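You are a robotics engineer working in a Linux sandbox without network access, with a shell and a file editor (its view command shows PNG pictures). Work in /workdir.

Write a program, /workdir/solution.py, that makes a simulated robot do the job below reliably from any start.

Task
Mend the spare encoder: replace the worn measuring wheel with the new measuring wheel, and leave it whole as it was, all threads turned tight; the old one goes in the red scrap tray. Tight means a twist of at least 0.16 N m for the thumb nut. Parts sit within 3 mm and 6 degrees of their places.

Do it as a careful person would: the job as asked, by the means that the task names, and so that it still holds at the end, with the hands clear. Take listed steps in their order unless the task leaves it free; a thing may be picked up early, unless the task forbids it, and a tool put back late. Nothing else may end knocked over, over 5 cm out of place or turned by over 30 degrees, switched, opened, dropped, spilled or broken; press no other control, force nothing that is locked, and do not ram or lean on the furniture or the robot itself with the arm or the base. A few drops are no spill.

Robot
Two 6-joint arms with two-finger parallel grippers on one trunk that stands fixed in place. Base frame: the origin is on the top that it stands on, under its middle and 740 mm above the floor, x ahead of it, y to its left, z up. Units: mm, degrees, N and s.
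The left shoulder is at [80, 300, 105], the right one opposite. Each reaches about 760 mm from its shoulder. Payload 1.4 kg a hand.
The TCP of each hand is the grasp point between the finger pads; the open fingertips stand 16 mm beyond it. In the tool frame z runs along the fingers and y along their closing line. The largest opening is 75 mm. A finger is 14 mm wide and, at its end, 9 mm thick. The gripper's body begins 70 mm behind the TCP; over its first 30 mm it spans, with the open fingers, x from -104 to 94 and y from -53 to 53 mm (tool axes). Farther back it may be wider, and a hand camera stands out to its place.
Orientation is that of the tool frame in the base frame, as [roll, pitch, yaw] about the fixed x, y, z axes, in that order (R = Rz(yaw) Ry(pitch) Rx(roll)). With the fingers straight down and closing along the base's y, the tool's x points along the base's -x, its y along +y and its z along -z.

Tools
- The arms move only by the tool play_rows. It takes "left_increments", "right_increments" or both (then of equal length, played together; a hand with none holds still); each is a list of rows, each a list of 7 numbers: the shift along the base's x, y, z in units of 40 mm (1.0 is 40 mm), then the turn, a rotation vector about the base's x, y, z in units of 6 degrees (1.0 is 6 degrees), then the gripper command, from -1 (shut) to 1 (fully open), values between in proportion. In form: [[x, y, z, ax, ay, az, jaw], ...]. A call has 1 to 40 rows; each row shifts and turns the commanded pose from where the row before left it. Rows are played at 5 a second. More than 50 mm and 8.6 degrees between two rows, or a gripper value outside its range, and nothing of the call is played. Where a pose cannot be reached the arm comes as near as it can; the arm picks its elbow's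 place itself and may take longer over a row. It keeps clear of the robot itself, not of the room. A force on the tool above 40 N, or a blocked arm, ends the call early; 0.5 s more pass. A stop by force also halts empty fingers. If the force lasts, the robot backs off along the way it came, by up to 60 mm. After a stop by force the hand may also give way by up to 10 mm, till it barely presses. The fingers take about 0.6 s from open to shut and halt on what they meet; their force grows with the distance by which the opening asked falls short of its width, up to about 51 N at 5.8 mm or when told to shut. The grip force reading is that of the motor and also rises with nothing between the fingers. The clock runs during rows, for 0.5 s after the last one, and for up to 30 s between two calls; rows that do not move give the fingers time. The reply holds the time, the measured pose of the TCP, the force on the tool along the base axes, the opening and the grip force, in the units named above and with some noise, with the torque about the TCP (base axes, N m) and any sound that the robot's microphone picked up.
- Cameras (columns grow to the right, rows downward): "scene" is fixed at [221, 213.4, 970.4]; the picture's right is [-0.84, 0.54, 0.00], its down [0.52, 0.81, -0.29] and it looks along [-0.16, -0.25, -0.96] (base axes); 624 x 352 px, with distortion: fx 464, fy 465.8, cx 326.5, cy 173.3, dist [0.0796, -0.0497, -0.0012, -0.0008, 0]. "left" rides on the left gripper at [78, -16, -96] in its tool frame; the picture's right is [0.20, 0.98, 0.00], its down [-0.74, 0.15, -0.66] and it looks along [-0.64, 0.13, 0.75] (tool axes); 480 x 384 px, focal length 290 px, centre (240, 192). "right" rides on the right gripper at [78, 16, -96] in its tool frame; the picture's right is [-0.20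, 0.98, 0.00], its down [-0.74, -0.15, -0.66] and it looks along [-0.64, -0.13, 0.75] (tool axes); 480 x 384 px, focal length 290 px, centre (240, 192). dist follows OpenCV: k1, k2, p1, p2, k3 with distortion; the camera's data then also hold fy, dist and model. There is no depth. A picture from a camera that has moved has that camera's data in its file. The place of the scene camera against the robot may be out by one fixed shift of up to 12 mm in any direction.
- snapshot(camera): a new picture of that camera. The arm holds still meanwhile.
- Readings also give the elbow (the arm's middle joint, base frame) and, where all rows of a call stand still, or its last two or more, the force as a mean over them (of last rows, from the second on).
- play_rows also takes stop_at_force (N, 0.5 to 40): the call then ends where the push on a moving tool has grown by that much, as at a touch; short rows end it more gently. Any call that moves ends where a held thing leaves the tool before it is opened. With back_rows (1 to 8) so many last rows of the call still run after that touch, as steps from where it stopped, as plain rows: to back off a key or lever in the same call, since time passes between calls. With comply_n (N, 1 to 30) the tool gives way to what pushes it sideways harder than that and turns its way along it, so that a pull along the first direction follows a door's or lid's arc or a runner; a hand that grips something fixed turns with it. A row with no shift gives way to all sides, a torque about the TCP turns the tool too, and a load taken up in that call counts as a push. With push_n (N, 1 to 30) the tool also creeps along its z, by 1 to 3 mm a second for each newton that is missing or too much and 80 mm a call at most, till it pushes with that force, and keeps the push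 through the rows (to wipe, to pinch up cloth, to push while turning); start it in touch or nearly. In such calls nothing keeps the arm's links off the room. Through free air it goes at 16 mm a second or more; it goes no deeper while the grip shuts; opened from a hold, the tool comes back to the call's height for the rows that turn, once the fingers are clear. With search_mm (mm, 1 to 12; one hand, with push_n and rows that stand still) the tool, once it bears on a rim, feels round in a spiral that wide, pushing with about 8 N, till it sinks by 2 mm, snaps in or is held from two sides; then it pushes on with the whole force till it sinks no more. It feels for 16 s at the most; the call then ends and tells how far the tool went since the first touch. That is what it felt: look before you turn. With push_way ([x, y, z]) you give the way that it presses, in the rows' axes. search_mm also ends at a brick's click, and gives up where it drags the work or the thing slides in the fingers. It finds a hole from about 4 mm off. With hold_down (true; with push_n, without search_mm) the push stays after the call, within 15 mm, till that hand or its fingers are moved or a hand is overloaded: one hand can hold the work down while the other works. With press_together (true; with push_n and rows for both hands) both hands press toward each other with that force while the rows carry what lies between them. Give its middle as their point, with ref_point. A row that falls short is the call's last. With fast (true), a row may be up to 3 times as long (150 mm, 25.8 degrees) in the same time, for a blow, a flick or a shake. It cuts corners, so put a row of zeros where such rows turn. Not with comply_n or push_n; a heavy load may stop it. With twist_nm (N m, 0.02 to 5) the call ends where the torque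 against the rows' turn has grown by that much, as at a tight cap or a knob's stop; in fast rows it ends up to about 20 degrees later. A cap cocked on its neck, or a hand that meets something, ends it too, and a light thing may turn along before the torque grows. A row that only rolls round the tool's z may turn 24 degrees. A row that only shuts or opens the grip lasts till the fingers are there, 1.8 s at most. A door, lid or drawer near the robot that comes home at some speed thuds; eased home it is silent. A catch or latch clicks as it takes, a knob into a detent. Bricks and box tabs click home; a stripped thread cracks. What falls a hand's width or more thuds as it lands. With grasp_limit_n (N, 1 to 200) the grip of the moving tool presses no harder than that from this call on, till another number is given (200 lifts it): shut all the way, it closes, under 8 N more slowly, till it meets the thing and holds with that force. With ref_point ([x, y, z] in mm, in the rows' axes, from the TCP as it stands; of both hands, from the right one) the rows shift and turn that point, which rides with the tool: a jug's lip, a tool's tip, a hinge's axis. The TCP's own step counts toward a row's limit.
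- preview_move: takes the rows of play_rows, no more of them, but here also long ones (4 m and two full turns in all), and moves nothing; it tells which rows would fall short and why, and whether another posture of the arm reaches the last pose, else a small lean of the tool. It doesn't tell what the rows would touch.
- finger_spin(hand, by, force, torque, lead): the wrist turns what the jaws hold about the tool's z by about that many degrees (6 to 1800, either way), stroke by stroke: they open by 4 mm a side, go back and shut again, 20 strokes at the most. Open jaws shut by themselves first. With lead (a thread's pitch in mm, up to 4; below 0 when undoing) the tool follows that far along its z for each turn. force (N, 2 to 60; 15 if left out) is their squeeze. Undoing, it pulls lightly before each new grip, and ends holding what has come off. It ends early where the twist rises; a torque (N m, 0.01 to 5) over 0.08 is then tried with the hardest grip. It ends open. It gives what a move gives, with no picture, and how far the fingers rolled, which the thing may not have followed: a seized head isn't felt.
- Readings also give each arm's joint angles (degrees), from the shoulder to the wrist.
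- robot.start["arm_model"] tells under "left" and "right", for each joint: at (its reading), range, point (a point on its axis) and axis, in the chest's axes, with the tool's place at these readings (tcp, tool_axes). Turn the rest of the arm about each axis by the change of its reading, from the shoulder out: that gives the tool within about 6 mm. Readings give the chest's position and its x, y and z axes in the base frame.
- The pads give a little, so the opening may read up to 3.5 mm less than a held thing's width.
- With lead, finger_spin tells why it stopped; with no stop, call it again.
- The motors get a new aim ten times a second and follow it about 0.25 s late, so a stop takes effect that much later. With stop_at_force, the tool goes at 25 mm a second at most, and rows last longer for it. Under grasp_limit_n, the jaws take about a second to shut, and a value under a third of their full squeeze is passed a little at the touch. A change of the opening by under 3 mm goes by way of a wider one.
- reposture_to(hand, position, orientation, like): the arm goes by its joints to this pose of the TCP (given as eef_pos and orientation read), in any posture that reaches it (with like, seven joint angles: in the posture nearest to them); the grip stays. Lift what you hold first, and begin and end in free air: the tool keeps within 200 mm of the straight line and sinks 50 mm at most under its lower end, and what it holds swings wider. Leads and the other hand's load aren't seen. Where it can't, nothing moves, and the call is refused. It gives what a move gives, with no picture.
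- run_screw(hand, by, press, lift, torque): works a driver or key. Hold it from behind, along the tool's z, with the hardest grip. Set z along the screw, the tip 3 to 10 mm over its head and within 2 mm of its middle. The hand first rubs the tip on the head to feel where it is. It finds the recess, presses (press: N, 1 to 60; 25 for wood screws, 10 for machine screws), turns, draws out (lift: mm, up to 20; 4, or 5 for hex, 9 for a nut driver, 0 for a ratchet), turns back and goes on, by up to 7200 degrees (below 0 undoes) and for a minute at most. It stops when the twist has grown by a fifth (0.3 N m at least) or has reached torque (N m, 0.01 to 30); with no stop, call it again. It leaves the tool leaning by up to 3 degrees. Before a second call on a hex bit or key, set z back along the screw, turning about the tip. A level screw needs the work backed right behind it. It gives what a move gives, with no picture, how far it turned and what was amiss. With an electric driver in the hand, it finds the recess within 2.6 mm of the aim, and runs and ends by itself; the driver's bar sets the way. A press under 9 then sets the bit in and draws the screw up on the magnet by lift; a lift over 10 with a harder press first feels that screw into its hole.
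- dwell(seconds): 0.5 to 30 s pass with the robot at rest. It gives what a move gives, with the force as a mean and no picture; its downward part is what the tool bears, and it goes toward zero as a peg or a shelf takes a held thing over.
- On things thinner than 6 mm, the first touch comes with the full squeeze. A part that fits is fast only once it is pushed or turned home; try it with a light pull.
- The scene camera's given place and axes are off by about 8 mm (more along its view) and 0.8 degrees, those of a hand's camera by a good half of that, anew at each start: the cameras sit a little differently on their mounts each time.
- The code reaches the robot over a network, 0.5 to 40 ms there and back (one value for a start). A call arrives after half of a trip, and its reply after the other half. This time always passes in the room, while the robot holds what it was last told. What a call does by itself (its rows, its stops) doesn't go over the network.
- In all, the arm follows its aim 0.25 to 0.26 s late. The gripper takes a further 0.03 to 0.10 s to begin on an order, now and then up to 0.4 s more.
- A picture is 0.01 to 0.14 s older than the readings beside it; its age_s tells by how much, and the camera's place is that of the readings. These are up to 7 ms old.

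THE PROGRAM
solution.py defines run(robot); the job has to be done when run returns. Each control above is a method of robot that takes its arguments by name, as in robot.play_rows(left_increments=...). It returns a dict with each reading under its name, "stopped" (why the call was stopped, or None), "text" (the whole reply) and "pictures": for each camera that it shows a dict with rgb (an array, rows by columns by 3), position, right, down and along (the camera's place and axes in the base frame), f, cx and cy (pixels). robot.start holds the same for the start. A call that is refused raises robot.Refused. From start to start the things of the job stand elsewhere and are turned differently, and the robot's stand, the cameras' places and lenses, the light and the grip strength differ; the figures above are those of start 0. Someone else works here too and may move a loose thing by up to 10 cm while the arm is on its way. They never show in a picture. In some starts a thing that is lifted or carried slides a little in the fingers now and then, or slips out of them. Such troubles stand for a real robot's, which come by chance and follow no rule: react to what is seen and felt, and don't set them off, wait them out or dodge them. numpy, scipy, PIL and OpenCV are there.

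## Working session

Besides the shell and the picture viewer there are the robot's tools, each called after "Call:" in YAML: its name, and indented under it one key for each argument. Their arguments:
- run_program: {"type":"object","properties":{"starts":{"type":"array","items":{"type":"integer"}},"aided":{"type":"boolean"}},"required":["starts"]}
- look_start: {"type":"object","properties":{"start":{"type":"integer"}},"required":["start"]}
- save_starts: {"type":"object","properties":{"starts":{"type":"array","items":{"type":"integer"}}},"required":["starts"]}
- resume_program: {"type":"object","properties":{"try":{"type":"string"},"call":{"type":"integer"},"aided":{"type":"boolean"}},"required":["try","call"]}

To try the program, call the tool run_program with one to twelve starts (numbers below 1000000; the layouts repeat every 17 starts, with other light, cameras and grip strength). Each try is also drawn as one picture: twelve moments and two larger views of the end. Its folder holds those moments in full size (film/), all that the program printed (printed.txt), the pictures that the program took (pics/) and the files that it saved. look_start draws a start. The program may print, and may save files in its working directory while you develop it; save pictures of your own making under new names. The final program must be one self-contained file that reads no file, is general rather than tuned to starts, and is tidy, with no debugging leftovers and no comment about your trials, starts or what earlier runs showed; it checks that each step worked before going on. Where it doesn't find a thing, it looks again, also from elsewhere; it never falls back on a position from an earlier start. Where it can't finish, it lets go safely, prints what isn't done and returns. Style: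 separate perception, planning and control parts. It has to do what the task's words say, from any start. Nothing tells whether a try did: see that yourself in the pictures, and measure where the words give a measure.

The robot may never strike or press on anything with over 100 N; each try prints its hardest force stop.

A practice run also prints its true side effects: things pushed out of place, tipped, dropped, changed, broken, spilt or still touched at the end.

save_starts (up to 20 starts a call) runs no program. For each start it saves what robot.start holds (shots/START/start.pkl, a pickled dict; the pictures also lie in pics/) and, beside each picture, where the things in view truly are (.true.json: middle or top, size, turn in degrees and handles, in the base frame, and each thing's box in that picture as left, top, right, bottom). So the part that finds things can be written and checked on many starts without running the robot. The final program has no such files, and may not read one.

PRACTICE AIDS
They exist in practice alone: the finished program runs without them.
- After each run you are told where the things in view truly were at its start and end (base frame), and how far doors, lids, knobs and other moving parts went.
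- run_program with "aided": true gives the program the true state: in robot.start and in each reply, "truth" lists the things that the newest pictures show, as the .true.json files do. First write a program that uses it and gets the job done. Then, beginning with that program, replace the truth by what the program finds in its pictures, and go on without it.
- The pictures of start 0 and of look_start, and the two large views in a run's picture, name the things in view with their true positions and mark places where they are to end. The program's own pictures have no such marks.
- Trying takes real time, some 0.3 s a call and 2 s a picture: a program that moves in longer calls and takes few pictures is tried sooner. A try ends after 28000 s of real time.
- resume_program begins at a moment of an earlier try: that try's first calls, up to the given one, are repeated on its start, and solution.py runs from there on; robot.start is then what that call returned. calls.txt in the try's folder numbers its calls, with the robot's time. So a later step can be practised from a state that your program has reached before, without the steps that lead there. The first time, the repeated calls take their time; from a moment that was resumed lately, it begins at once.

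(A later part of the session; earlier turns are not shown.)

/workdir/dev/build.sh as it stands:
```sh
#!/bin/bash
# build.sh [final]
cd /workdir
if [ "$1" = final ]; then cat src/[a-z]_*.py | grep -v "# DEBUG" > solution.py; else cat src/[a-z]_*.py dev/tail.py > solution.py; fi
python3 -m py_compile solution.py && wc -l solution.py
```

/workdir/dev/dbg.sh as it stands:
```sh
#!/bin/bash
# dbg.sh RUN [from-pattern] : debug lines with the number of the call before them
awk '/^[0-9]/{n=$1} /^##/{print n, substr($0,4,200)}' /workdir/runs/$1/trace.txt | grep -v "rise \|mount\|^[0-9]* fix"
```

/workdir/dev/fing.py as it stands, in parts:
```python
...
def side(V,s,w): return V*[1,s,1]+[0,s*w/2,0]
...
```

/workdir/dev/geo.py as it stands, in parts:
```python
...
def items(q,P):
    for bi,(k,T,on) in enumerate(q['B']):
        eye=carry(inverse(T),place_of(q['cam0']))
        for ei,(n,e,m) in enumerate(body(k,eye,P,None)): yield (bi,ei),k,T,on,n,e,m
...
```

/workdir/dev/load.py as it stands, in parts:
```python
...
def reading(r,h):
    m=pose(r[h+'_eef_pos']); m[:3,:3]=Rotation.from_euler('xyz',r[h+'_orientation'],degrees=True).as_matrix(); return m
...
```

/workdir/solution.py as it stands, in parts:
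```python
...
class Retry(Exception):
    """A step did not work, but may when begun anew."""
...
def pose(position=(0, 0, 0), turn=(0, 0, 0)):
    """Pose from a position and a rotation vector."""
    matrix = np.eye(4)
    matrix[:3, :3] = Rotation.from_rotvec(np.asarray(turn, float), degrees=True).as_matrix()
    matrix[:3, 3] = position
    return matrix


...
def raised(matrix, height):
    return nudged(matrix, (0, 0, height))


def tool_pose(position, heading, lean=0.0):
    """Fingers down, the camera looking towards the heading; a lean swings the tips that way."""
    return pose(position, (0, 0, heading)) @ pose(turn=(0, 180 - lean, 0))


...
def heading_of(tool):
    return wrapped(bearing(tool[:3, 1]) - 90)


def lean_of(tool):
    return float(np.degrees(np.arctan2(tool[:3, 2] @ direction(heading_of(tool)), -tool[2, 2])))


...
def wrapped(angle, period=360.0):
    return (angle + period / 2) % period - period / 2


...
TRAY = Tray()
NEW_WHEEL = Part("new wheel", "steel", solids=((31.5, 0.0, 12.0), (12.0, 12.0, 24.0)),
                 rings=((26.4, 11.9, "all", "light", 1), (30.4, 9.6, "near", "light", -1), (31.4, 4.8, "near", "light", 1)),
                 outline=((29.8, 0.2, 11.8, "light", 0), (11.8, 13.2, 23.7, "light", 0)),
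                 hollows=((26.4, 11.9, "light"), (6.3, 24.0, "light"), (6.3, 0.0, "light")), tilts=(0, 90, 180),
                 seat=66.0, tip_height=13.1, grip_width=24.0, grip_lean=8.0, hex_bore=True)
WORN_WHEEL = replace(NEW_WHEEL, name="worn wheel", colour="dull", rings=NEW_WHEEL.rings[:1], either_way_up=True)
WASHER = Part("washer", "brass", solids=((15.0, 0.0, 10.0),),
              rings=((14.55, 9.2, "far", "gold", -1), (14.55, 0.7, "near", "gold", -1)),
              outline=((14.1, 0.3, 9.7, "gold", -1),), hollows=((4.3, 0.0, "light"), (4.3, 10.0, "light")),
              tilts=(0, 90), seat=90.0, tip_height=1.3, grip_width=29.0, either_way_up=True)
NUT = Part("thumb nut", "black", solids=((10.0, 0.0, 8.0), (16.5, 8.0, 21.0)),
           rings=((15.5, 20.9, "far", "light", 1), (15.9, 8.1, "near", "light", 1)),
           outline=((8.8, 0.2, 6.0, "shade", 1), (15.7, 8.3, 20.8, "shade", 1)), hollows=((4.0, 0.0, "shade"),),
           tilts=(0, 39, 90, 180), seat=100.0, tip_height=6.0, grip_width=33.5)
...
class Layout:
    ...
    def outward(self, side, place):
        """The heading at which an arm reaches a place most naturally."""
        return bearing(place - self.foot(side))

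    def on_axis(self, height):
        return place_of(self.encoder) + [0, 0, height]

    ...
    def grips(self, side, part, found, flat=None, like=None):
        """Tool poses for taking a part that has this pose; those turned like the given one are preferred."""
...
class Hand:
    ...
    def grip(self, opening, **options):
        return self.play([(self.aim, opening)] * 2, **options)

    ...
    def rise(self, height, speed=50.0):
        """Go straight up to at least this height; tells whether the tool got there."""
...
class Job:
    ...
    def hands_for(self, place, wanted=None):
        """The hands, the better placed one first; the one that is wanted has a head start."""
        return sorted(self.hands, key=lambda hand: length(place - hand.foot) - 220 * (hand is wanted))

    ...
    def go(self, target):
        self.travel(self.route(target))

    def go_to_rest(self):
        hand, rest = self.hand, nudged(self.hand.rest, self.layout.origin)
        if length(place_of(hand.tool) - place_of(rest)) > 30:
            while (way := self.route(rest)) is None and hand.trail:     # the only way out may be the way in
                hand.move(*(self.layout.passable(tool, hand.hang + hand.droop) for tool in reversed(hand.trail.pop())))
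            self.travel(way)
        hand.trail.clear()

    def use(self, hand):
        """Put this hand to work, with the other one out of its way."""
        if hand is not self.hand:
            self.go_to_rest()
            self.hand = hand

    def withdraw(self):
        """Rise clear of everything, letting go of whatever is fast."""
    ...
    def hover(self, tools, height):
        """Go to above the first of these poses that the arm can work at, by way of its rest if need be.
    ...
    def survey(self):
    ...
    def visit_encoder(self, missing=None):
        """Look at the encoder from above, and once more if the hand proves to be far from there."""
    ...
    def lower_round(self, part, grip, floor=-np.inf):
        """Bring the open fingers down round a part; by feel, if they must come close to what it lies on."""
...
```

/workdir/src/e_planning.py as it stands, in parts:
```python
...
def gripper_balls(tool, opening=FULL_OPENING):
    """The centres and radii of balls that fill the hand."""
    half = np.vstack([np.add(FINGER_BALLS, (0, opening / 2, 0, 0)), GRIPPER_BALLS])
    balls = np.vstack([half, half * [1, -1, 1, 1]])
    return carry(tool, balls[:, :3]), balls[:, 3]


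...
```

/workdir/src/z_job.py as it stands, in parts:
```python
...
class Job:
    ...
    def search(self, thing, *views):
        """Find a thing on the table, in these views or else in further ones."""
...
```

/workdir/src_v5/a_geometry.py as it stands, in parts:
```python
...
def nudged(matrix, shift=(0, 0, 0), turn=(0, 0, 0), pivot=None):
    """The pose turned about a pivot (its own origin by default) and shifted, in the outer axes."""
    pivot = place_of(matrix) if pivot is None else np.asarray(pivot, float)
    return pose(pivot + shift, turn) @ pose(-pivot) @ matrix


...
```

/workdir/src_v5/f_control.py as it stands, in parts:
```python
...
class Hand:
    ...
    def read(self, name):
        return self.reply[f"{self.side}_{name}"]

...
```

Call:
run_program:
  starts: [312,313,314,315,316,317,318,319,320,321,322,326]
  aided: true

```text
start 312: the program ran to its end; ended at 641 s after 438 calls; force stops 0; side effects: none; picture: runs/029_start312/film.png
truly, at the start (base frame, mm): new measuring wheel middle [122.0, 191.0, 12.0], turned -83.0 degrees; thumb nut middle [130.0, 30.0, 111.0], turned -90.0 degrees; worn measuring wheel middle [130.0, 30.0, 78.0], turned -90.0 degrees; red scrap tray top [222.0, -146.0, 4.0], turned -88.0 degrees; scrap tray middle [222.0, -146.0, 14.0], turned -88.0 degrees
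truly, at the end (base frame, mm): new measuring wheel middle [130.0, 30.0, 78.0], turned -149.0 degrees; clamp washer middle [130.0, 30.0, 95.0], turned -97.0 degrees; thumb nut middle [130.0, 30.0, 111.0], turned 29.0 degrees; worn measuring wheel middle [222.0, -147.0, 16.0], turned -108.0 degrees; red scrap tray top [223.0, -146.0, 4.0], turned -88.0 degrees; scrap tray middle [223.0, -146.0, 14.0], turned -88.0 degrees
Done: the new wheel is on, the thumb nut is tight and the worn wheel is in the tray.

start 313: the program ran to its end; ended at 718 s after 438 calls; force stops 0; side effects: none; picture: runs/029_start313/film.png
truly, at the start (base frame, mm): new measuring wheel middle [32.0, 167.0, 12.0], turned -81.0 degrees; thumb nut middle [130.0, 30.0, 111.0], turned -90.0 degrees; worn measuring wheel middle [130.0, 30.0, 78.0], turned -90.0 degrees; red scrap tray top [203.0, -133.0, 4.0], turned -91.0 degrees; scrap tray middle [203.0, -133.0, 14.0], turned -91.0 degrees
truly, at the end (base frame, mm): new measuring wheel middle [130.0, 30.0, 78.0], turned -30.0 degrees; clamp washer middle [130.0, 31.0, 95.0], turned -95.0 degrees; thumb nut middle [130.0, 30.0, 111.0], turned 30.0 degrees; worn measuring wheel middle [204.0, -133.0, 16.0], turned -101.0 degrees; red scrap tray top [203.0, -133.0, 4.0], turned -91.0 degrees; scrap tray middle [203.0, -133.0, 14.0], turned -91.0 degrees
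Setback: the new wheel has slid in the fingers.
Done: the new wheel is on, the thumb nut is tight and the worn wheel is in the tray.

start 314: the program ran to its end; ended at 807 s after 559 calls; force stops 0; side effects: none; picture: runs/029_start314/film.png
truly, at the start (base frame, mm): new measuring wheel middle [25.0, 147.0, 12.0], turned -57.0 degrees; thumb nut middle [130.0, 30.0, 111.0], turned -90.0 degrees; worn measuring wheel middle [130.0, 30.0, 78.0], turned -90.0 degrees; red scrap tray top [245.0, -125.0, 4.0], turned -105.0 degrees; scrap tray middle [245.0, -125.0, 14.0], turned -105.0 degrees
truly, at the end (base frame, mm): new measuring wheel middle [130.0, 30.0, 78.0], turned 30.0 degrees; clamp washer middle [130.0, 30.0, 95.0], turned -98.0 degrees; thumb nut middle [130.0, 30.0, 111.0], turned -25.0 degrees; worn measuring wheel middle [244.0, -130.0, 16.0], turned -107.0 degrees; red scrap tray top [245.0, -125.0, 4.0], turned -105.0 degrees; scrap tray middle [245.0, -125.0, 14.0], turned -105.0 degrees
Setback: the thumb nut is not where it was.
Setback: the thumb nut has slid in the fingers.
Setback: the thumb nut is not where it was.
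Setback: the thumb nut is not where it was.
Setback: what looks like the thumb nut lies out of reach.
Setback: the left arm did not get through (out of reach).
Done: the new wheel is on, the thumb nut is tight and the worn wheel is in the tray.

start 315: the program ran to its end; ended at 682 s after 398 calls; force stops 0; side effects: none; picture: runs/029_start315/film.png
truly, at the start (base frame, mm): new measuring wheel middle [191.0, 211.0, 12.0], turned -37.0 degrees; clamp washer middle [130.0, 30.0, 95.0], turned -90.0 degrees; thumb nut middle [130.0, 30.0, 111.0], turned -90.0 degrees; worn measuring wheel middle [130.0, 30.0, 78.0], turned -90.0 degrees; red scrap tray top [222.0, -174.0, 4.0], turned -104.0 degrees; scrap tray middle [222.0, -174.0, 14.0], turned -104.0 degrees
truly, at the end (base frame, mm): new measuring wheel middle [130.0, 30.0, 78.0], turned 31.0 degrees; clamp washer middle [130.0, 30.0, 95.0], turned -97.0 degrees; thumb nut middle [130.0, 30.0, 111.0], turned 27.0 degrees; worn measuring wheel middle [227.0, -176.0, 16.0], turned -115.0 degrees; red scrap tray top [222.0, -174.0, 4.0], turned -104.0 degrees; scrap tray middle [222.0, -174.0, 14.0], turned -104.0 degrees
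Done: the new wheel is on, the thumb nut is tight and the worn wheel is in the tray.

start 316: the program ran to its end; ended at 735 s after 483 calls; force stops 0; side effects: none; picture: runs/029_start316/film.png
truly, at the start (base frame, mm): new measuring wheel middle [165.0, 234.0, 12.0], turned -79.0 degrees; thumb nut middle [130.0, 30.0, 111.0], turned -90.0 degrees; worn measuring wheel middle [130.0, 30.0, 78.0], turned -90.0 degrees; red scrap tray top [239.0, -118.0, 4.0], turned -91.0 degrees; scrap tray middle [239.0, -118.0, 14.0], turned -91.0 degrees
truly, at the end (base frame, mm): new measuring wheel middle [130.0, 30.0, 78.0], turned 150.0 degrees; clamp washer middle [130.0, 31.0, 95.0], turned -103.0 degrees; thumb nut middle [130.0, 30.0, 111.0], turned 18.0 degrees; worn measuring wheel middle [239.0, -119.0, 16.0], turned -105.0 degrees; red scrap tray top [239.0, -118.0, 4.0], turned -91.0 degrees; scrap tray middle [239.0, -118.0, 14.0], turned -91.0 degrees
Setback: the new wheel is not where it was.
Setback: the new wheel slipped out of the fingers.
Done: the new wheel is on, the thumb nut is tight and the worn wheel is in the tray.

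start 317: the program ran to its end; ended at 749 s after 394 calls; force stops 0; side effects: none; picture: runs/029_start317/film.png
truly, at the start (base frame, mm): new measuring wheel middle [217.0, 192.0, 12.0], turned -105.0 degrees; thumb nut middle [130.0, 30.0, 111.0], turned -90.0 degrees; worn measuring wheel middle [130.0, 30.0, 78.0], turned -90.0 degrees; red scrap tray top [222.0, -135.0, 4.0], turned -84.0 degrees; scrap tray middle [222.0, -135.0, 14.0], turned -84.0 degrees
truly, at the end (base frame, mm): new measuring wheel middle [130.0, 30.0, 78.0], turned -89.0 degrees; clamp washer middle [130.0, 30.0, 95.0], turned -99.0 degrees; thumb nut middle [130.0, 30.0, 111.0], turned 26.0 degrees; worn measuring wheel middle [225.0, -135.0, 16.0], turned -105.0 degrees; red scrap tray top [222.0, -135.0, 4.0], turned -84.0 degrees; scrap tray middle [222.0, -135.0, 14.0], turned -84.0 degrees
Done: the new wheel is on, the thumb nut is tight and the worn wheel is in the tray.

start 318: the program ran to its end; ended at 717 s after 378 calls; force stops 0; side effects: none; picture: runs/029_start318/film.png
truly, at the start (base frame, mm): new measuring wheel middle [38.0, 120.0, 12.0], turned -104.0 degrees; thumb nut middle [130.0, 30.0, 111.0], turned -90.0 degrees; worn measuring wheel middle [130.0, 30.0, 78.0], turned -90.0 degrees; red scrap tray top [198.0, -120.0, 4.0], turned -71.0 degrees; scrap tray middle [198.0, -120.0, 14.0], turned -71.0 degrees
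truly, at the end (base frame, mm): new measuring wheel middle [130.0, 30.0, 78.0], turned -149.0 degrees; clamp washer middle [129.0, 30.0, 95.0], turned -99.0 degrees; thumb nut middle [130.0, 30.0, 111.0], turned 24.0 degrees; worn measuring wheel middle [200.0, -120.0, 16.0], turned -98.0 degrees; red scrap tray top [198.0, -120.0, 4.0], turned -71.0 degrees; scrap tray middle [198.0, -120.0, 14.0], turned -71.0 degrees
Done: the new wheel is on, the thumb nut is tight and the worn wheel is in the tray.

start 319: the program ran to its end; ended at 739 s after 399 calls; force stops 0; side effects: none; picture: runs/029_start319/film.png
truly, at the start (base frame, mm): new measuring wheel middle [14.0, 150.0, 12.0], turned -34.0 degrees; thumb nut middle [130.0, 30.0, 111.0], turned -90.0 degrees; worn measuring wheel middle [130.0, 30.0, 78.0], turned -90.0 degrees; red scrap tray top [229.0, -109.0, 4.0], turned -109.0 degrees; scrap tray middle [229.0, -109.0, 14.0], turned -109.0 degrees
truly, at the end (base frame, mm): new measuring wheel middle [130.0, 30.0, 78.0], turned 28.0 degrees; clamp washer middle [130.0, 30.0, 95.0], turned -98.0 degrees; thumb nut middle [130.0, 30.0, 111.0], turned 28.0 degrees; worn measuring wheel middle [230.0, -111.0, 16.0], turned -97.0 degrees; red scrap tray top [229.0, -109.0, 4.0], turned -109.0 degrees; scrap tray middle [229.0, -109.0, 14.0], turned -109.0 degrees
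Done: the new wheel is on, the thumb nut is tight and the worn wheel is in the tray.

start 320: the program ran to its end; ended at 776 s after 582 calls; force stops 0; side effects: none; picture: runs/029_start320/film.png
truly, at the start (base frame, mm): new measuring wheel middle [12.0, 148.0, 12.0], turned -97.0 degrees; thumb nut middle [130.0, 30.0, 111.0], turned -90.0 degrees; worn measuring wheel middle [130.0, 30.0, 78.0], turned -90.0 degrees; red scrap tray top [172.0, -127.0, 4.0], turned -69.0 degrees; scrap tray middle [172.0, -127.0, 14.0], turned -69.0 degrees
truly, at the end (base frame, mm): new measuring wheel middle [130.0, 30.0, 78.0], turned -150.0 degrees; clamp washer middle [130.0, 30.0, 95.0], turned -112.0 degrees; thumb nut middle [130.0, 30.0, 111.0], turned 28.0 degrees; worn measuring wheel middle [173.0, -127.0, 16.0], turned -92.0 degrees; red scrap tray top [172.0, -127.0, 4.0], turned -69.0 degrees; scrap tray middle [172.0, -127.0, 14.0], turned -69.0 degrees
Setback: the new wheel is not where it was.
Setback: the washer does not go down the spindle.
Setback: the washer does not go down the spindle.
Done: the new wheel is on, the thumb nut is tight and the worn wheel is in the tray.

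start 321: the program ran to its end; ended at 670 s after 393 calls; force stops 0; side effects: none; picture: runs/029_start321/film.png
truly, at the start (base frame, mm): new measuring wheel middle [101.0, 147.0, 12.0], turned -67.0 degrees; clamp washer middle [130.0, 30.0, 95.0], turned -90.0 degrees; thumb nut middle [130.0, 30.0, 111.0], turned -90.0 degrees; worn measuring wheel middle [130.0, 30.0, 78.0], turned -90.0 degrees; red scrap tray top [219.0, -177.0, 4.0], turned -58.0 degrees; scrap tray middle [219.0, -177.0, 14.0], turned -58.0 degrees
truly, at the end (base frame, mm): new measuring wheel middle [130.0, 30.0, 78.0], turned -92.0 degrees; clamp washer middle [130.0, 30.0, 95.0], turned -97.0 degrees; thumb nut middle [130.0, 30.0, 111.0], turned 25.0 degrees; worn measuring wheel middle [225.0, -179.0, 16.0], turned -112.0 degrees; red scrap tray top [219.0, -177.0, 4.0], turned -58.0 degrees; scrap tray middle [219.0, -177.0, 14.0], turned -58.0 degrees
Done: the new wheel is on, the thumb nut is tight and the worn wheel is in the tray.

start 322: the program ran to its end; ended at 559 s after 1037 calls; force stops 0; side effects: none; picture: runs/029_start322/film.png
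truly, at the start (base frame, mm): new measuring wheel middle [45.0, 153.0, 12.0], turned -36.0 degrees; thumb nut middle [130.0, 30.0, 111.0], turned -90.0 degrees; worn measuring wheel middle [130.0, 30.0, 78.0], turned -90.0 degrees; red scrap tray top [167.0, -160.0, 4.0], turned -97.0 degrees; scrap tray middle [167.0, -160.0, 14.0], turned -97.0 degrees
truly, at the end (base frame, mm): new measuring wheel middle [-20.0, 83.0, 12.0], turned -36.0 degrees; clamp washer middle [261.0, 79.0, 5.0], turned -77.0 degrees; thumb nut middle [199.0, 147.0, 11.0], turned -5.0 degrees; worn measuring wheel middle [173.0, -170.0, 16.0], turned -140.0 degrees; red scrap tray top [167.0, -160.0, 4.0], turned -97.0 degrees; scrap tray middle [167.0, -160.0, 14.0], turned -97.0 degrees
Setback: the new wheel is not where it was.
Setback: what looks like the new wheel lies out of reach.
Setback: the left arm did not get through (stopped in row 23 (left hand): the arm was blocked (arm near the robot's body); the commanded pose is now the measured one).
Setback: the left arm did not get through (out of reach).
Setback: the left arm did not get through (out of reach).
Setback: what looks like the new wheel lies out of reach.
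Setback: what looks like the new wheel lies out of reach.
Setback: the new wheel is not where it was.
Setback: the left arm did not get through (stopped in row 18 (left hand): the arm was blocked (arm near the robot's body); the commanded pose is now the measured one).
Setback: what looks like the new wheel lies out of reach.
Setback: the left arm did not get through (out of reach).
Setback: what looks like the new wheel lies out of reach.
Stopped: it failed 12 times.  Not done: fit the new wheel; refit the washer; tighten the thumb nut

start 326: the program ran to its end; ended at 742 s after 478 calls; force stops 0; side effects: none; picture: runs/029_start326/film.png
truly, at the start (base frame, mm): new measuring wheel middle [-1.0, 140.0, 12.0], turned -55.0 degrees; thumb nut middle [130.0, 30.0, 111.0], turned -90.0 degrees; worn measuring wheel middle [130.0, 30.0, 78.0], turned -90.0 degrees; red scrap tray top [108.0, -138.0, 4.0], turned -98.0 degrees; scrap tray middle [108.0, -138.0, 14.0], turned -98.0 degrees
truly, at the end (base frame, mm): new measuring wheel middle [130.0, 30.0, 78.0], turned 91.0 degrees; clamp washer middle [130.0, 30.0, 95.0], turned -84.0 degrees; thumb nut middle [130.0, 30.0, 111.0], turned 114.0 degrees; worn measuring wheel middle [115.0, -141.0, 16.0], turned -122.0 degrees; red scrap tray top [108.0, -138.0, 4.0], turned -98.0 degrees; scrap tray middle [108.0, -138.0, 14.0], turned -98.0 degrees
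Setback: the washer does not go down the spindle.
Setback: the thumb nut has slid in the fingers.
Done: the new wheel is on, the thumb nut is tight and the worn wheel is in the tray.
```

```bash
cd /workdir; dev/dbg.sh 029_start322 | sed -n '/not where/,$p' | cut -c1-190 | head -90; grep "blocked" runs/029_start322/trace.txt | grep -v "^##" | cut -c1-420
```

```text
199 Setback: the new wheel is not where it was.
204 hover left [-15.  101.1  30. ] heading 31 lean 38 rank 0
206 spot new wheel [-16.  84.   0.] 0.64
245 lying new wheel [(24, 7, 102), (22, 4, 5), (13, 18, 104), (6, 84, -144), (5, 172, 101), (5, 93, -152), (5, 36, -179)] [-25.8  91.6   2.8] [np.float64(0.57)]
415 Setback: what looks like the new wheel lies out of reach.
418 spindle new wheel [ 0.2  0.3 -2.1 -0.   0.  -0. ] 0.14 12
421 spot new wheel [ -6.9 102.    0. ] 0.56
422 hover left [ -8.  108.1  30. ] heading 31 lean 38 rank 0
423 Setback: the left arm did not get through (stopped in row 23 (left hand): the arm was blocked (arm near the robot's body); the commanded pose is now the measured one).
433 hover left [ -8.  108.1  30. ] heading 31 lean 38 rank 0
434 Setback: the left arm did not get through (out of reach).
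439 hover left [ -8.  108.1  30. ] heading 31 lean 38 rank 0
440 Setback: the left arm did not get through (out of reach).
450 hover left [ -8.  108.1  30. ] heading 31 lean 38 rank 0
452 spot new wheel None 0.2
539 lying new wheel [(22, 6, 98), (13, 4, 0), (10, 13, 99), (4, 86, 173), (3, 95, -156), (3, 86, 27), (2, 163, 161)] [-23.6  93.8   2.1] [np.float64(0.56)]
700 Setback: what looks like the new wheel lies out of reach.
703 spindle new wheel [ 0.   0.1 -4.5 -0.1 -0.   0. ] 0.16 13
706 spot new wheel [ 5. 84.  0.] 0.39
729 Setback: what looks like the new wheel lies out of reach.
732 spindle new wheel [ 0.1  0.1  7.3 -0.  -0.  -0. ] 0.18 15
735 spot new wheel [-28. 102.   0.] 0.35
813 hover left [-27.  108.1  30. ] heading 15 lean 38 rank 18
815 spot new wheel None 0.12
818 hover left [-31.6 107.   30. ] heading 61 lean 38 rank 2
820 spot new wheel [-28.7 102.    0. ] 0.59
820 lying new wheel [(26, 2, -65), (17, 9, 106), (7, 33, -91), (5, 148, 88), (5, 174, -113), (5, 160, -25), (4, 153, 46)] [-22.6  94.4   5.9] [np.float64(0.57)]
820 lying new wheel [(41, 1, -111), (33, 9, 97), (7, 170, -77), (6, 148, 92), (3, 93, -59), (2, 93, -43), (2, 149, 47)] [-26.   91.9   0.6] [np.float64(0.44)]
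821 hover left [-28.3  97.8  31.1] heading 46 lean 38 rank 0
823 table new wheel [-23.5  90.8   3.5] 2 58 0.67 54
824 hover left [-26.4  96.   34.6] heading 50 lean 38 rank 0
829 table new wheel [-21.8  89.6   2.4] 1 87 0.51 40
829 spot new wheel None 0.0
829 Setback: the new wheel is not where it was.
866 spindle new wheel [ 0.4  0.   6.8 -0.   0.   0. ] 0.18 15
869 spot new wheel [-3.2 89.3  0. ] 0.62
871 hover left [-4.5 95.3 30. ] heading 31 lean 38 rank 1
872 Setback: the left arm did not get through (stopped in row 18 (left hand): the arm was blocked (arm near the robot's body); the commanded pose is now the measured one).
927 Setback: what looks like the new wheel lies out of reach.
930 spindle new wheel [-0.2  0.1 -3.5 -0.  -0.   0. ] 0.18 15
933 spot new wheel [-12. 108.   0.] 0.44
952 hover left [-12.9 114.1  30. ] heading 31 lean 38 rank 12
953 Setback: the left arm did not get through (out of reach).
983 hover left [-12.9 114.1  30. ] heading 31 lean 38 rank 12
985 spot new wheel [-15.  72.   0.] 0.41
1037 Setback: what looks like the new wheel lies out of reach.
1037 Stopped: it failed 12 times.  Not done: fit the new wheel; refit the washer; tighten the thumb nut
1037 real time 675
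423 travel<travel<hover<study<take_from_table<take<f t403.4 l d[-321.  -197.1  -12.3  -32.3  -16.5  -79. ] p[37.2, 71.0, 119.9] o[-179.3, 21.4, 116.8] F[-0.9, 1.6, -2.9] Mz0.05 w74.3 g0.0 stops so far: 1 | stopped in row 23 (left hand): the arm was blocked (arm near the robot's body); the commanded pose is now the measured one
872 travel<travel<hover<study<take_from_table<take<f t517.0 l d[-317.5 -209.9  -12.3  -32.1  -18.5  -76.8] p[42.0, 63.4, 127.8] o[-178.5, 23.2, 115.3] F[-0.7, 1.5, -1.7] Mz0.03 w74.5 g0.0 stops so far: 2 | stopped in row 18 (left hand): the arm was blocked (arm near the robot's body); the commanded pose is now the measured one
```

View /workdir/runs/029_start322/film.png

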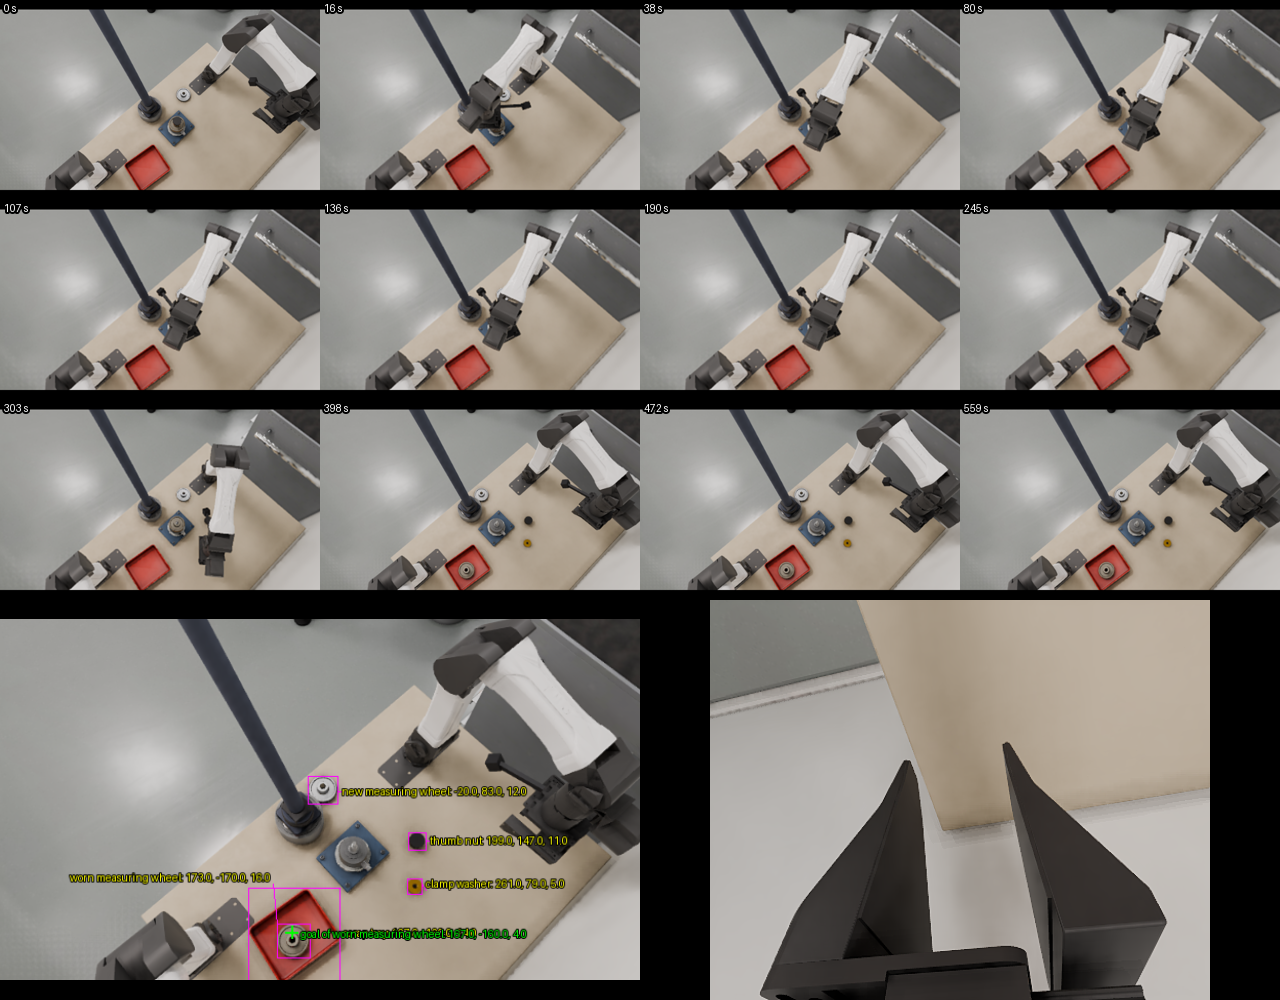

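```bash
cd /workdir; cat dev/at.py | head -30; grep -n "snapshot\|^[0-9]* look" runs/029_start322/trace.txt | awk -F: '{print $2}' | cut -c1-150 | sed -n '/^19[0-9]\|^20[0-9]\|^4[0-9][0-9]\|^8[0-9][0-9]/p' | head -30; python3 dev/at.py 029_start322 199 206 452 820 823 829
```

```text
"""at.py run idx idx ... : montage of the snapshots with these log indices"""
import sys,pickle,numpy as np,cv2
L=pickle.load(open(f'/workdir/runs/{sys.argv[1]}/log.pkl','rb')); tiles=[]
for a in sys.argv[2:]:
    p=a.split(':'); i=int(p[0]); n,k,o=L[i]; im=o['pictures'][k['camera']]['rgb']
    if len(p)>1:
        cx,cy,h=map(int,p[1].split(',')); s=400/(2*h)
        im=cv2.warpAffine(np.ascontiguousarray(im),np.array([[s,0,-(cx-h)*s],[0,s,-(cy-h)*s]]),(400,400),flags=cv2.INTER_CUBIC)
    t=np.zeros((400,480,3),np.uint8); 
    if im.shape[1]>480: im=cv2.resize(im,(480,int(480*im.shape[0]/im.shape[1])))
    t[:im.shape[0],:im.shape[1]]=im; cv2.putText(t,a,(3,14),0,0.5,(0,255,0)); tiles.append(t)
c=3 if len(tiles)>2 else len(tiles)
while len(tiles)%c: tiles.append(tiles[0]*0)
cv2.imwrite('/workdir/dev/v.png',np.vstack([np.hstack(tiles[i:i+c]) for i in range(0,len(tiles),c)])[:,:,::-1])
194 look<sight_on_table<put_in_tray<scrap<persist right new m [45, 153, 12] y-36 t0; clamp [261, 79, 5] y-77 t0; thumb [199, 147, 11] y-5 t0; worn  [1
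199 look<sight_on_table<take_from_table<take<fit<per left new m [-20, 83, 12] y-36 t0; thumb [199, 147, 11] y-5 t0; worn  [173, -170, 16] y-140 t0
206 look<study<take_from_table<take<fit<persist left new m [-20, 83, 12] y-36 t0; thumb [199, 147, 11] y-5 t0; worn  [173, -170, 16] y-140 t0
418 look<sight_encoder<visit_encoder<locate<persist left new m [-20, 83, 12] y-36 t0; clamp [261, 79, 5] y-77 t0; thumb [199, 147, 11] y-5 t0; worn  [
452 look<study<take_from_table<take<fit<persist left new m [-20, 83, 12] y-36 t0; clamp [261, 79, 5] y-77 t0; thumb [199, 147, 11] y-5 t0; worn  [173,
815 look<study<take_from_table<take<fit<persist left new m [-20, 83, 12] y-36 t0; clamp [261, 79, 5] y-77 t0; thumb [199, 147, 11] y-5 t0; worn  [173,
820 look<study<take_from_table<take<fit<persist left new m [-20, 83, 12] y-36 t0; clamp [261, 79, 5] y-77 t0; thumb [199, 147, 11] y-5 t0; worn  [173,
823 look<sight_on_table<take_from_table<take<fit<per left new m [-20, 83, 12] y-36 t0; clamp [261, 79, 5] y-77 t0; thumb [199, 147, 11] y-5 t0; worn  
829 look<sight_on_table<take_from_table<take<fit<per left new m [-20, 83, 12] y-36 t0; clamp [261, 79, 5] y-77 t0; thumb [199, 147, 11] y-5 t0; worn  
866 look<sight_encoder<visit_encoder<locate<persist left new m [-20, 83, 12] y-36 t0; clamp [261, 79, 5] y-77 t0; thumb [199, 147, 11] y-5 t0; worn  [
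```

View /workdir/dev/v.png

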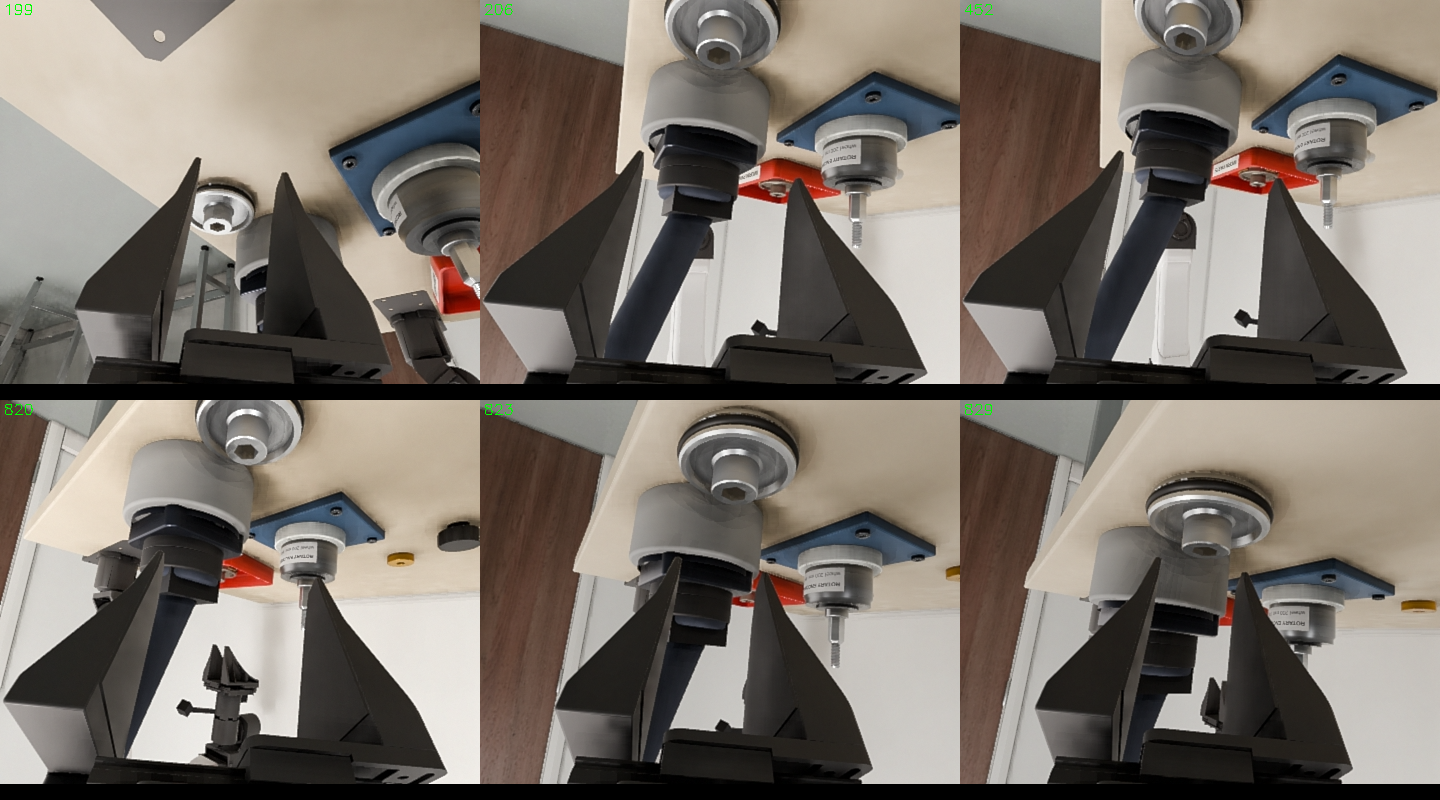

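```bash
cd /workdir; grep "## encoder" runs/029_start322/trace.txt; awk '$1>=244 && $1<=300' runs/029_start322/trace.txt | cut -c1-260 | sed 's/route<hover<//; s/take_from_table<take<fit<persist//' | head -42; cat dev/load.py
```

```text
## encoder [137.  39.   0.] [ 7. 10.  0.]
244 preview<hover<study<take_from_table< left hand would fall short: row 16, 17, 18, 19, 20, 21, 22 (row 16: the arm would meet the robot's body; short by 15.0 mm and 7.0 degrees; no clear posture reaches the last pose from here)
245 preview<hover<study<take_from_table< left hand would fall short: row 14, 15, 16, 17, 18, 19, 20, 21, 22, 23 (row 14: the arm would meet the robot's body; short by 8.0 mm and 1.0 degrees; no clear posture reaches the last pose from here)
246 preview<take_from_table<take<fit<per left hand would fall short: row 14, 15, 16, 17, 18, 19, 20, 21, 22 (row 14: the arm would meet the robot's body; short by 23.0 mm and 9.0 degrees; no clear posture reaches the last pose from here)
247 preview<take_from_table<take<fit<per left hand would fall short: row 15, 16, 17, 18, 19, 20, 21, 22 (row 15: the arm would meet the robot's body; short by 34.0 mm and 6.0 degrees; another posture of the arm reaches the last pose)
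248 preview<take_from_table<take<fit<per left hand would fall short: row 11, 12, 13, 14, 15, 16, 17, 18, 19, 20, 21, 22 (row 11: the arm would meet the robot's body; short by 10.0 mm and 1.0 degrees; another posture of the arm reaches the la
249 preview<take_from_table<take<fit<per left hand would fall short: row 16, 17, 18, 19, 20, 21, 22 (row 16: the arm would meet the robot's body; short by 12.0 mm and 3.0 degrees; another posture of the arm reaches the last pose)
250 preview<take_from_table<take<fit<per left hand would fall short: row 15, 16, 17, 18, 19, 20, 21, 22 (row 15: the arm would meet the robot's body; short by 33.0 mm and 6.0 degrees; another posture of the arm reaches the last pose)
251 preview<take_from_table<take<fit<per left hand would fall short: row 15, 16, 17, 18, 19, 20, 21, 22 (row 15: the arm would meet the robot's body; short by 38.0 mm and 6.0 degrees; another posture of the arm reaches the last pose)
252 preview<take_from_table<take<fit<per left hand would fall short: row 11, 12, 13, 14, 15, 16, 17, 18, 19, 20, 21, 22 (row 11: the arm would meet the robot's body; short by 19.0 mm and 2.0 degrees; another posture of the arm reaches the la
253 preview<take_from_table<take<fit<per left hand would fall short: row 16, 17, 18, 19, 20, 21, 22 (row 16: the arm would meet the robot's body; short by 12.0 mm and 3.0 degrees; another posture of the arm reaches the last pose)
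254 preview<take_from_table<take<fit<per left hand would fall short: row 15, 16, 17, 18, 19, 20, 21, 22 (row 15: the arm would meet the robot's body; short by 26.0 mm and 3.0 degrees; another posture of the arm reaches the last pose)
255 preview<take_from_table<take<fit<per left hand would fall short: row 12, 13, 14, 15, 16, 17, 18, 19, 20, 21, 22 (row 12: the arm would meet the robot's body; short by 21.0 mm and 2.0 degrees; another posture of the arm reaches the last p
256 preview<take_from_table<take<fit<per left hand would fall short: row 16, 17, 18, 19, 20, 21, 22 (row 16: the arm would meet the robot's body; short by 8.0 mm and 1.0 degrees; another posture of the arm reaches the last pose)
257 preview<take_from_table<take<fit<per left hand would fall short: row 15, 16, 17, 18, 19, 20, 21, 22 (row 15: the arm would meet the robot's body; short by 24.0 mm and 4.0 degrees; another posture of the arm reaches the last pose)
258 preview<take_from_table<take<fit<per left hand would fall short: row 15, 16, 17, 18, 19, 20, 21, 22 (row 15: the arm would meet the robot's body; short by 28.0 mm and 2.0 degrees; another posture of the arm reaches the last pose)
259 preview<take_from_table<take<fit<per left hand would fall short: row 12, 13, 14, 15, 16, 17, 18, 19, 20, 21, 22 (row 12: the arm would meet the robot's body; short by 21.0 mm and 1.0 degrees; another posture of the arm reaches the last p
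260 preview<take_from_table<take<fit<per left hand would fall short: row 16, 17, 18, 19, 20, 21, 22 (row 16: the arm would meet the robot's body; short by 7.0 mm and 2.0 degrees; another posture of the arm reaches the last pose)
261 preview<take_from_table<take<fit<per left hand would fall short: row 14, 15, 16, 17, 18, 19, 20, 21, 22, 23 (row 14: the arm would meet the robot's body; short by 13.0 mm and 5.0 degrees; no clear posture reaches the last pose from here)
262 preview<take_from_table<take<fit<per left hand would fall short: row 14, 15, 16, 17, 18, 19, 20, 21, 22, 23 (row 14: the arm would meet the robot's body; short by 21.0 mm and 8.0 degrees; no clear posture reaches the last pose from here)
263 preview<take_from_table<take<fit<per left hand would fall short: row 16, 17, 18, 19, 20, 21, 22, 23 (row 16: the arm would meet the robot's body; short by 35.0 mm and 6.0 degrees; another posture of the arm reaches the last pose)
264 preview<take_from_table<take<fit<per left hand would fall short: row 12, 13, 14, 15, 16, 17, 18, 19, 20, 21, 22, 23 (row 12: the arm would meet the robot's body; short by 16.0 mm and 2.0 degrees; another posture of the arm reaches the la
265 preview<take_from_table<take<fit<per left hand would fall short: row 17, 18, 19, 20, 21, 22, 23 (row 17: the arm would meet the robot's body; short by 28.0 mm and 5.0 degrees; another posture of the arm reaches the last pose)
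266 preview<take_from_table<take<fit<per left hand would fall short: row 16, 17, 18, 19, 20, 21, 22, 23 (row 16: the arm would meet the robot's body; short by 33.0 mm and 7.0 degrees; another posture of the arm reaches the last pose)
267 preview<take_from_table<take<fit<per left hand would fall short: row 16, 17, 18, 19, 20, 21, 22, 23 (row 16: the arm would meet the robot's body; short by 38.0 mm and 6.0 degrees; another posture of the arm reaches the last pose)
268 preview<take_from_table<take<fit<per left hand would fall short: row 11, 12, 13, 14, 15, 16, 17, 18, 19, 20, 21, 22, 23 (row 11: the arm would meet the robot's body; short by 4.0 mm and 0.0 degrees; another posture of the arm reaches the
269 preview<take_from_table<take<fit<per left hand would fall short: row 17, 18, 19, 20, 21, 22, 23 (row 17: the arm would meet the robot's body; short by 27.0 mm and 6.0 degrees; another posture of the arm reaches the last pose)
270 preview<take_from_table<take<fit<per left hand would fall short: row 16, 17, 18, 19, 20, 21, 22, 23 (row 16: the arm would meet the robot's body; short by 35.0 mm and 3.0 degrees; another posture of the arm reaches the last pose)
271 preview<take_from_table<take<fit<per left hand would fall short: row 12, 13, 14, 15, 16, 17, 18, 19, 20, 21, 22, 23 (row 12: the arm would meet the robot's body; short by 12.0 mm and 0.0 degrees; another posture of the arm reaches the la
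272 preview<take_from_table<take<fit<per left hand would fall short: row 17, 18, 19, 20, 21, 22, 23 (row 17: the arm would meet the robot's body; short by 22.0 mm and 4.0 degrees; another posture of the arm reaches the last pose)
273 preview<take_from_table<take<fit<per left hand would fall short: row 16, 17, 18, 19, 20, 21, 22, 23 (row 16: the arm would meet the robot's body; short by 36.0 mm and 5.0 degrees; another posture of the arm reaches the last pose)
274 preview<take_from_table<take<fit<per left hand would fall short: row 16, 17, 18, 19, 20, 21, 22, 23 (row 16: the arm would meet the robot's body; short by 30.0 mm and 0.0 degrees; another posture of the arm reaches the last pose)
275 preview<take_from_table<take<fit<per left hand would fall short: row 12, 13, 14, 15, 16, 17, 18, 19, 20, 21, 22, 23 (row 12: the arm would meet the robot's body; short by 11.0 mm and 0.0 degrees; another posture of the arm reaches the la
276 preview<take_from_table<take<fit<per left hand would fall short: row 17, 18, 19, 20, 21, 22, 23 (row 17: the arm would meet the robot's body; short by 22.0 mm and 4.0 degrees; another posture of the arm reaches the last pose)
277 preview<take_from_table<take<fit<per left hand would fall short: row 14, 15, 16, 17, 18, 19, 20, 21, 22, 23 (row 14: the arm would meet the robot's body; short by 27.0 mm and 10.0 degrees; no clear posture reaches the last pose from here
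278 preview<take_from_table<take<fit<per left hand would fall short: row 14, 15, 16, 17, 18, 19, 20, 21, 22, 23 (row 14: the arm would meet the robot's body; short by 25.0 mm and 9.0 degrees; no clear posture reaches the last pose from here)
279 preview<take_from_table<take<fit<per left hand would fall short: row 13, 14, 15, 16, 17, 18, 19, 20, 21, 22, 23 (row 13: the arm would meet the robot's body; short by 3.0 mm and 1.0 degrees; no clear posture reaches the last pose from he
280 preview<take_from_table<take<fit<per left hand would fall short: row 14, 15, 16, 17, 18, 19, 20, 21, 22, 23 (row 14: the arm would meet the robot's body; short by 24.0 mm and 8.0 degrees; no clear posture reaches the last pose from here)
281 preview<take_from_table<take<fit<per left hand would fall short: row 14, 15, 16, 17, 18, 19, 20, 21, 22, 23 (row 14: the arm would meet the robot's body; short by 26.0 mm and 9.0 degrees; no clear posture reaches the last pose from here)
282 preview<take_from_table<take<fit<per left hand would fall short: row 15, 16, 17, 18, 19, 20, 21, 22 (row 15: the arm would meet the robot's body; short by 39.0 mm and 8.0 degrees; no clear posture reaches the last pose from here; it does
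283 preview<take_from_table<take<fit<per left hand would fall short: row 13, 14, 15, 16, 17, 18, 19, 20, 21, 22, 23 (row 13: the arm would meet the robot's body; short by 6.0 mm and 2.0 degrees; no clear posture reaches the last pose from he
284 preview<take_from_table<take<fit<per left hand would fall short: row 14, 15, 16, 17, 18, 19, 20, 21, 22, 23 (row 14: the arm would meet the robot's body; short by 27.0 mm and 9.0 degrees; no clear posture reaches the last pose from here)
285 preview<take_from_table<take<fit<per left hand would fall short: row 16, 17, 18, 19, 20, 21, 22, 23 (row 16: the arm would meet the robot's body; short by 43.0 mm and 7.0 degrees; another posture of the arm reaches the last pose)
import glob,sys,types,pickle
src=''.join(open(f).read() for f in sorted(glob.glob('/workdir/src/[a-y]_*.py')))
exec(compile(src,'all','exec'))
np.set_printoptions(precision=2,suppress=True,linewidth=170)
def shots(path):
    L=pickle.load(open(path,'rb')); out=[]; last=None
    for n,k,o in L:
        if 'left_eef_pos' in o: last=o
        if n=='snapshot': out.append((k['camera'],last,o['pictures'][k['camera']],o.get('truth')))
    return L[0][2],out
def reading(r,h):
    m=pose(r[h+'_eef_pos']); m[:3,:3]=Rotation.from_euler('xyz',r[h+'_orientation'],degrees=True).as_matrix(); return m
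def draw(pic,cam,items,box=None,k=2.5,S=None,gamma=0.7):
    """items: [(model,pose)]"""
    im=(255*(pic.rgb/255)**gamma).astype(np.uint8)
    cx,cy,h=box or (240,192,240); S=S or int(2*h*k); k=S/(2*h); o=np.array([cx-h,cy-h])
    im=cv2.warpAffine(im,np.array([[k,0,-o[0]*k],[0,k,-o[1]*k]]),(S,S),flags=cv2.INTER_CUBIC)
    for (m,p),col in zip(items,[(0,255,0),(255,0,255),(0,255,255)]):
        for e,px,n in visible_edges(pic,m,inverse(cam)@p):
            for q in px: cv2.circle(im,tuple(((q-o)*k*8).round().astype(int)),6,col,-1,cv2.LINE_AA,3)
    return im
def save(tiles,cols,path='/workdir/dev/v.png'):
    while len(tiles)%cols: tiles.append(tiles[0]*0)
    cv2.imwrite(path,np.vstack([np.hstack(tiles[i:i+cols]) for i in range(0,len(tiles),cols)])[:,:,::-1])
```

```bash
cd /workdir; cat > dev/t51.py <<'EOF'
exec(open('/workdir/dev/load.py').read())
import re
ok,bad=[],[]
for run in sys.argv[1:]:
    L=pickle.load(open(f'/workdir/runs/{run}/log.pkl','rb')); last=None
    for n,k,o in L:
        if n=='preview_move' and 'left_increments' in k:
            p=reading(last,'left'); P=[]
            for r in k['left_increments']:
                p=nudged(p,np.array(r[:3])*40,np.array(r[3:6])*6); P.append(p)
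            m=re.search(r'\(row (\d+): (.*?); short by ([\d.]+)',o['text'])
            if not m: ok+=P
            else:
                i=int(m.group(1)); ok+=P[:max(i-1,0)]
                if "robot's body" in m.group(2): bad.append((P[min(i,len(P))-1],float(m.group(3)),i,len(P)))
        elif 'left_eef_pos' in o: last=o
def gap(t):
    c,r=gripper_balls(t); g=np.linalg.norm(c[:,:2],axis=1)-r; return g.min(),g.argmin()%12
g=np.array([gap(t) for t in ok]); print(len(ok),'ok; lowest',np.percentile(g[:,0],[0,0.1,0.5,1,2,5]))
b=np.array([(*gap(t),s) for t,s,_,_ in bad]); print(len(b),'bad; gap+short',np.percentile(b[:,0]+b[:,2],[0,5,25,50,75,95,100]),'gap',np.percentile(b[:,0],[0,5,25,50,75,95,100]))
for ball in range(12):
    s=b[b[:,1]==ball]; o=g[g[:,1]==ball]
    if len(s): print(ball,len(s),'bad gap',np.percentile(s[:,0],[5,50,95]),'+short',np.percentile(s[:,0]+s[:,2],[5,50,95]),'ok min',np.sort(o[:,0])[:4] if len(o) else '')
pickle.dump((ok,bad),open('/tmp/post.pkl','wb'))
for p,o in (([37.2,71.0,119.9],[-179.3,21.4,116.8]),([42.0,63.4,127.8],[-178.5,23.2,115.3])):
    print(gap(reading({'left_eef_pos':p,'left_orientation':o},'left')))
EOF
python3 dev/t51.py 029_start322 028_start309 029_start320 029_start314 026_start228 026_start254
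```

```text
15837 ok; lowest [-43.05 -33.62 -17.26  -7.13   5.13  20.51]
829 bad; gap+short [-37.82 -19.78  12.86  34.31  61.03 140.2  209.59] gap [-58.09 -33.    -2.86  15.85  35.52  96.25 145.54]
0 14 bad gap [14.06 20.16 53.94] +short [30.27 54.86 97.98] ok min [17.8  18.15 19.   19.24]
3 27 bad gap [  8.92  89.58 138.11] +short [ 15.11 113.92 162.22] ok min [ 9.35 10.06 10.24 10.24]
4 134 bad gap [-1.63 15.   87.74] +short [ 10.17  37.75 115.43] ok min [-1.51  0.5   0.74  2.04]
5 355 bad gap [-12.79  19.27  77.85] +short [ -1.09  38.57 125.87] ok min [-23.3  -22.13 -22.02 -21.23]
7 3 bad gap [13.62 16.07 18.79] +short [24.82 49.34 79.7 ] ok min [16.07 16.07 24.18 27.68]
9 144 bad gap [-35.76   5.11  72.81] +short [-27.1   10.11 105.44] ok min [-43.05 -42.5  -41.33 -39.56]
10 119 bad gap [-44.44 -16.45  58.93] +short [-37.82   4.72 147.98] ok min [-37.25 -31.82 -31.26 -26.93]
11 33 bad gap [ -3.76 132.84 145.54] +short [ 12.67 148.54 176.36] ok min [-16.56  -2.04  -1.28   2.81]
(np.float64(13.653095182004051), np.int64(5))
(np.float64(14.462732517320752), np.int64(5))
```

```bash
cd /workdir; cat > dev/reach.py <<'EOF'

# practice only: can the hands get down to a wheel at these places (no wheel is there)?
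def _job(robot):
    job = Job(robot); job.survey(); layout = job.layout
    job.visit_encoder()
    layout.places = {k: v for k, v in layout.places.items() if k in (TRAY, NEW_WHEEL, WORN_WHEEL, WASHER, NUT)}
    out = []
    for xy in PLACES:
        place = np.r_[xy, 0.0] + layout.origin; n0 = len(robot.log); note = ''
        try:
            for hand in job.hands_for(place, job.fitter):
                job.use(hand); hand.asked_opening = 40
                tools = layout.grips(hand.side, WORN_WHEEL if False else NEW_WHEEL, pose(place))
                note += f' {hand.side[0]}{len(tools)}'
                if (grip := job.hover(tools, 50)) is not None: break
            else: raise Retry('none')
            note += f' h{wrapped(heading_of(grip) - layout.outward(hand.side, place)):.0f} l{lean_of(grip):.0f}'
            job.lower_round(NEW_WHEEL, raised(grip, 3)); hand.rise(grip[2, 3] + 20)
            job.go(raised(tool_pose(layout.on_axis(0) + (120, 60, 0), layout.outward(hand.side, layout.on_axis(0) + (120, 60, 0)), lean_of(grip)), 70))
            note += ' OK'
        except Retry as reason:
            note += f' FAIL {str(reason)[:130]}'
        try: job.withdraw(); job.go_to_rest()
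        except Retry as reason: note += f' STUCK {str(reason)[:90]}'
        print('Place', xy, note, len(robot.log) - n0)
EOF
dev/build.sh; cat >> solution.py <<'EOF'
PLACES = [(-25, 72), (-20, 83), (0, 76), (25, 72), (40, 64), (-25, 100), (0, 100), (25, 100), (45, 100), (-25, 125), (0, 120), (-25, 160), (-25, 200), (-10, 230), (-25, 260), (0, 185), (25, 170)]
EOF
cat dev/reach.py >> solution.py; python3 -m py_compile solution.py
```

```text
1885 solution.py
```

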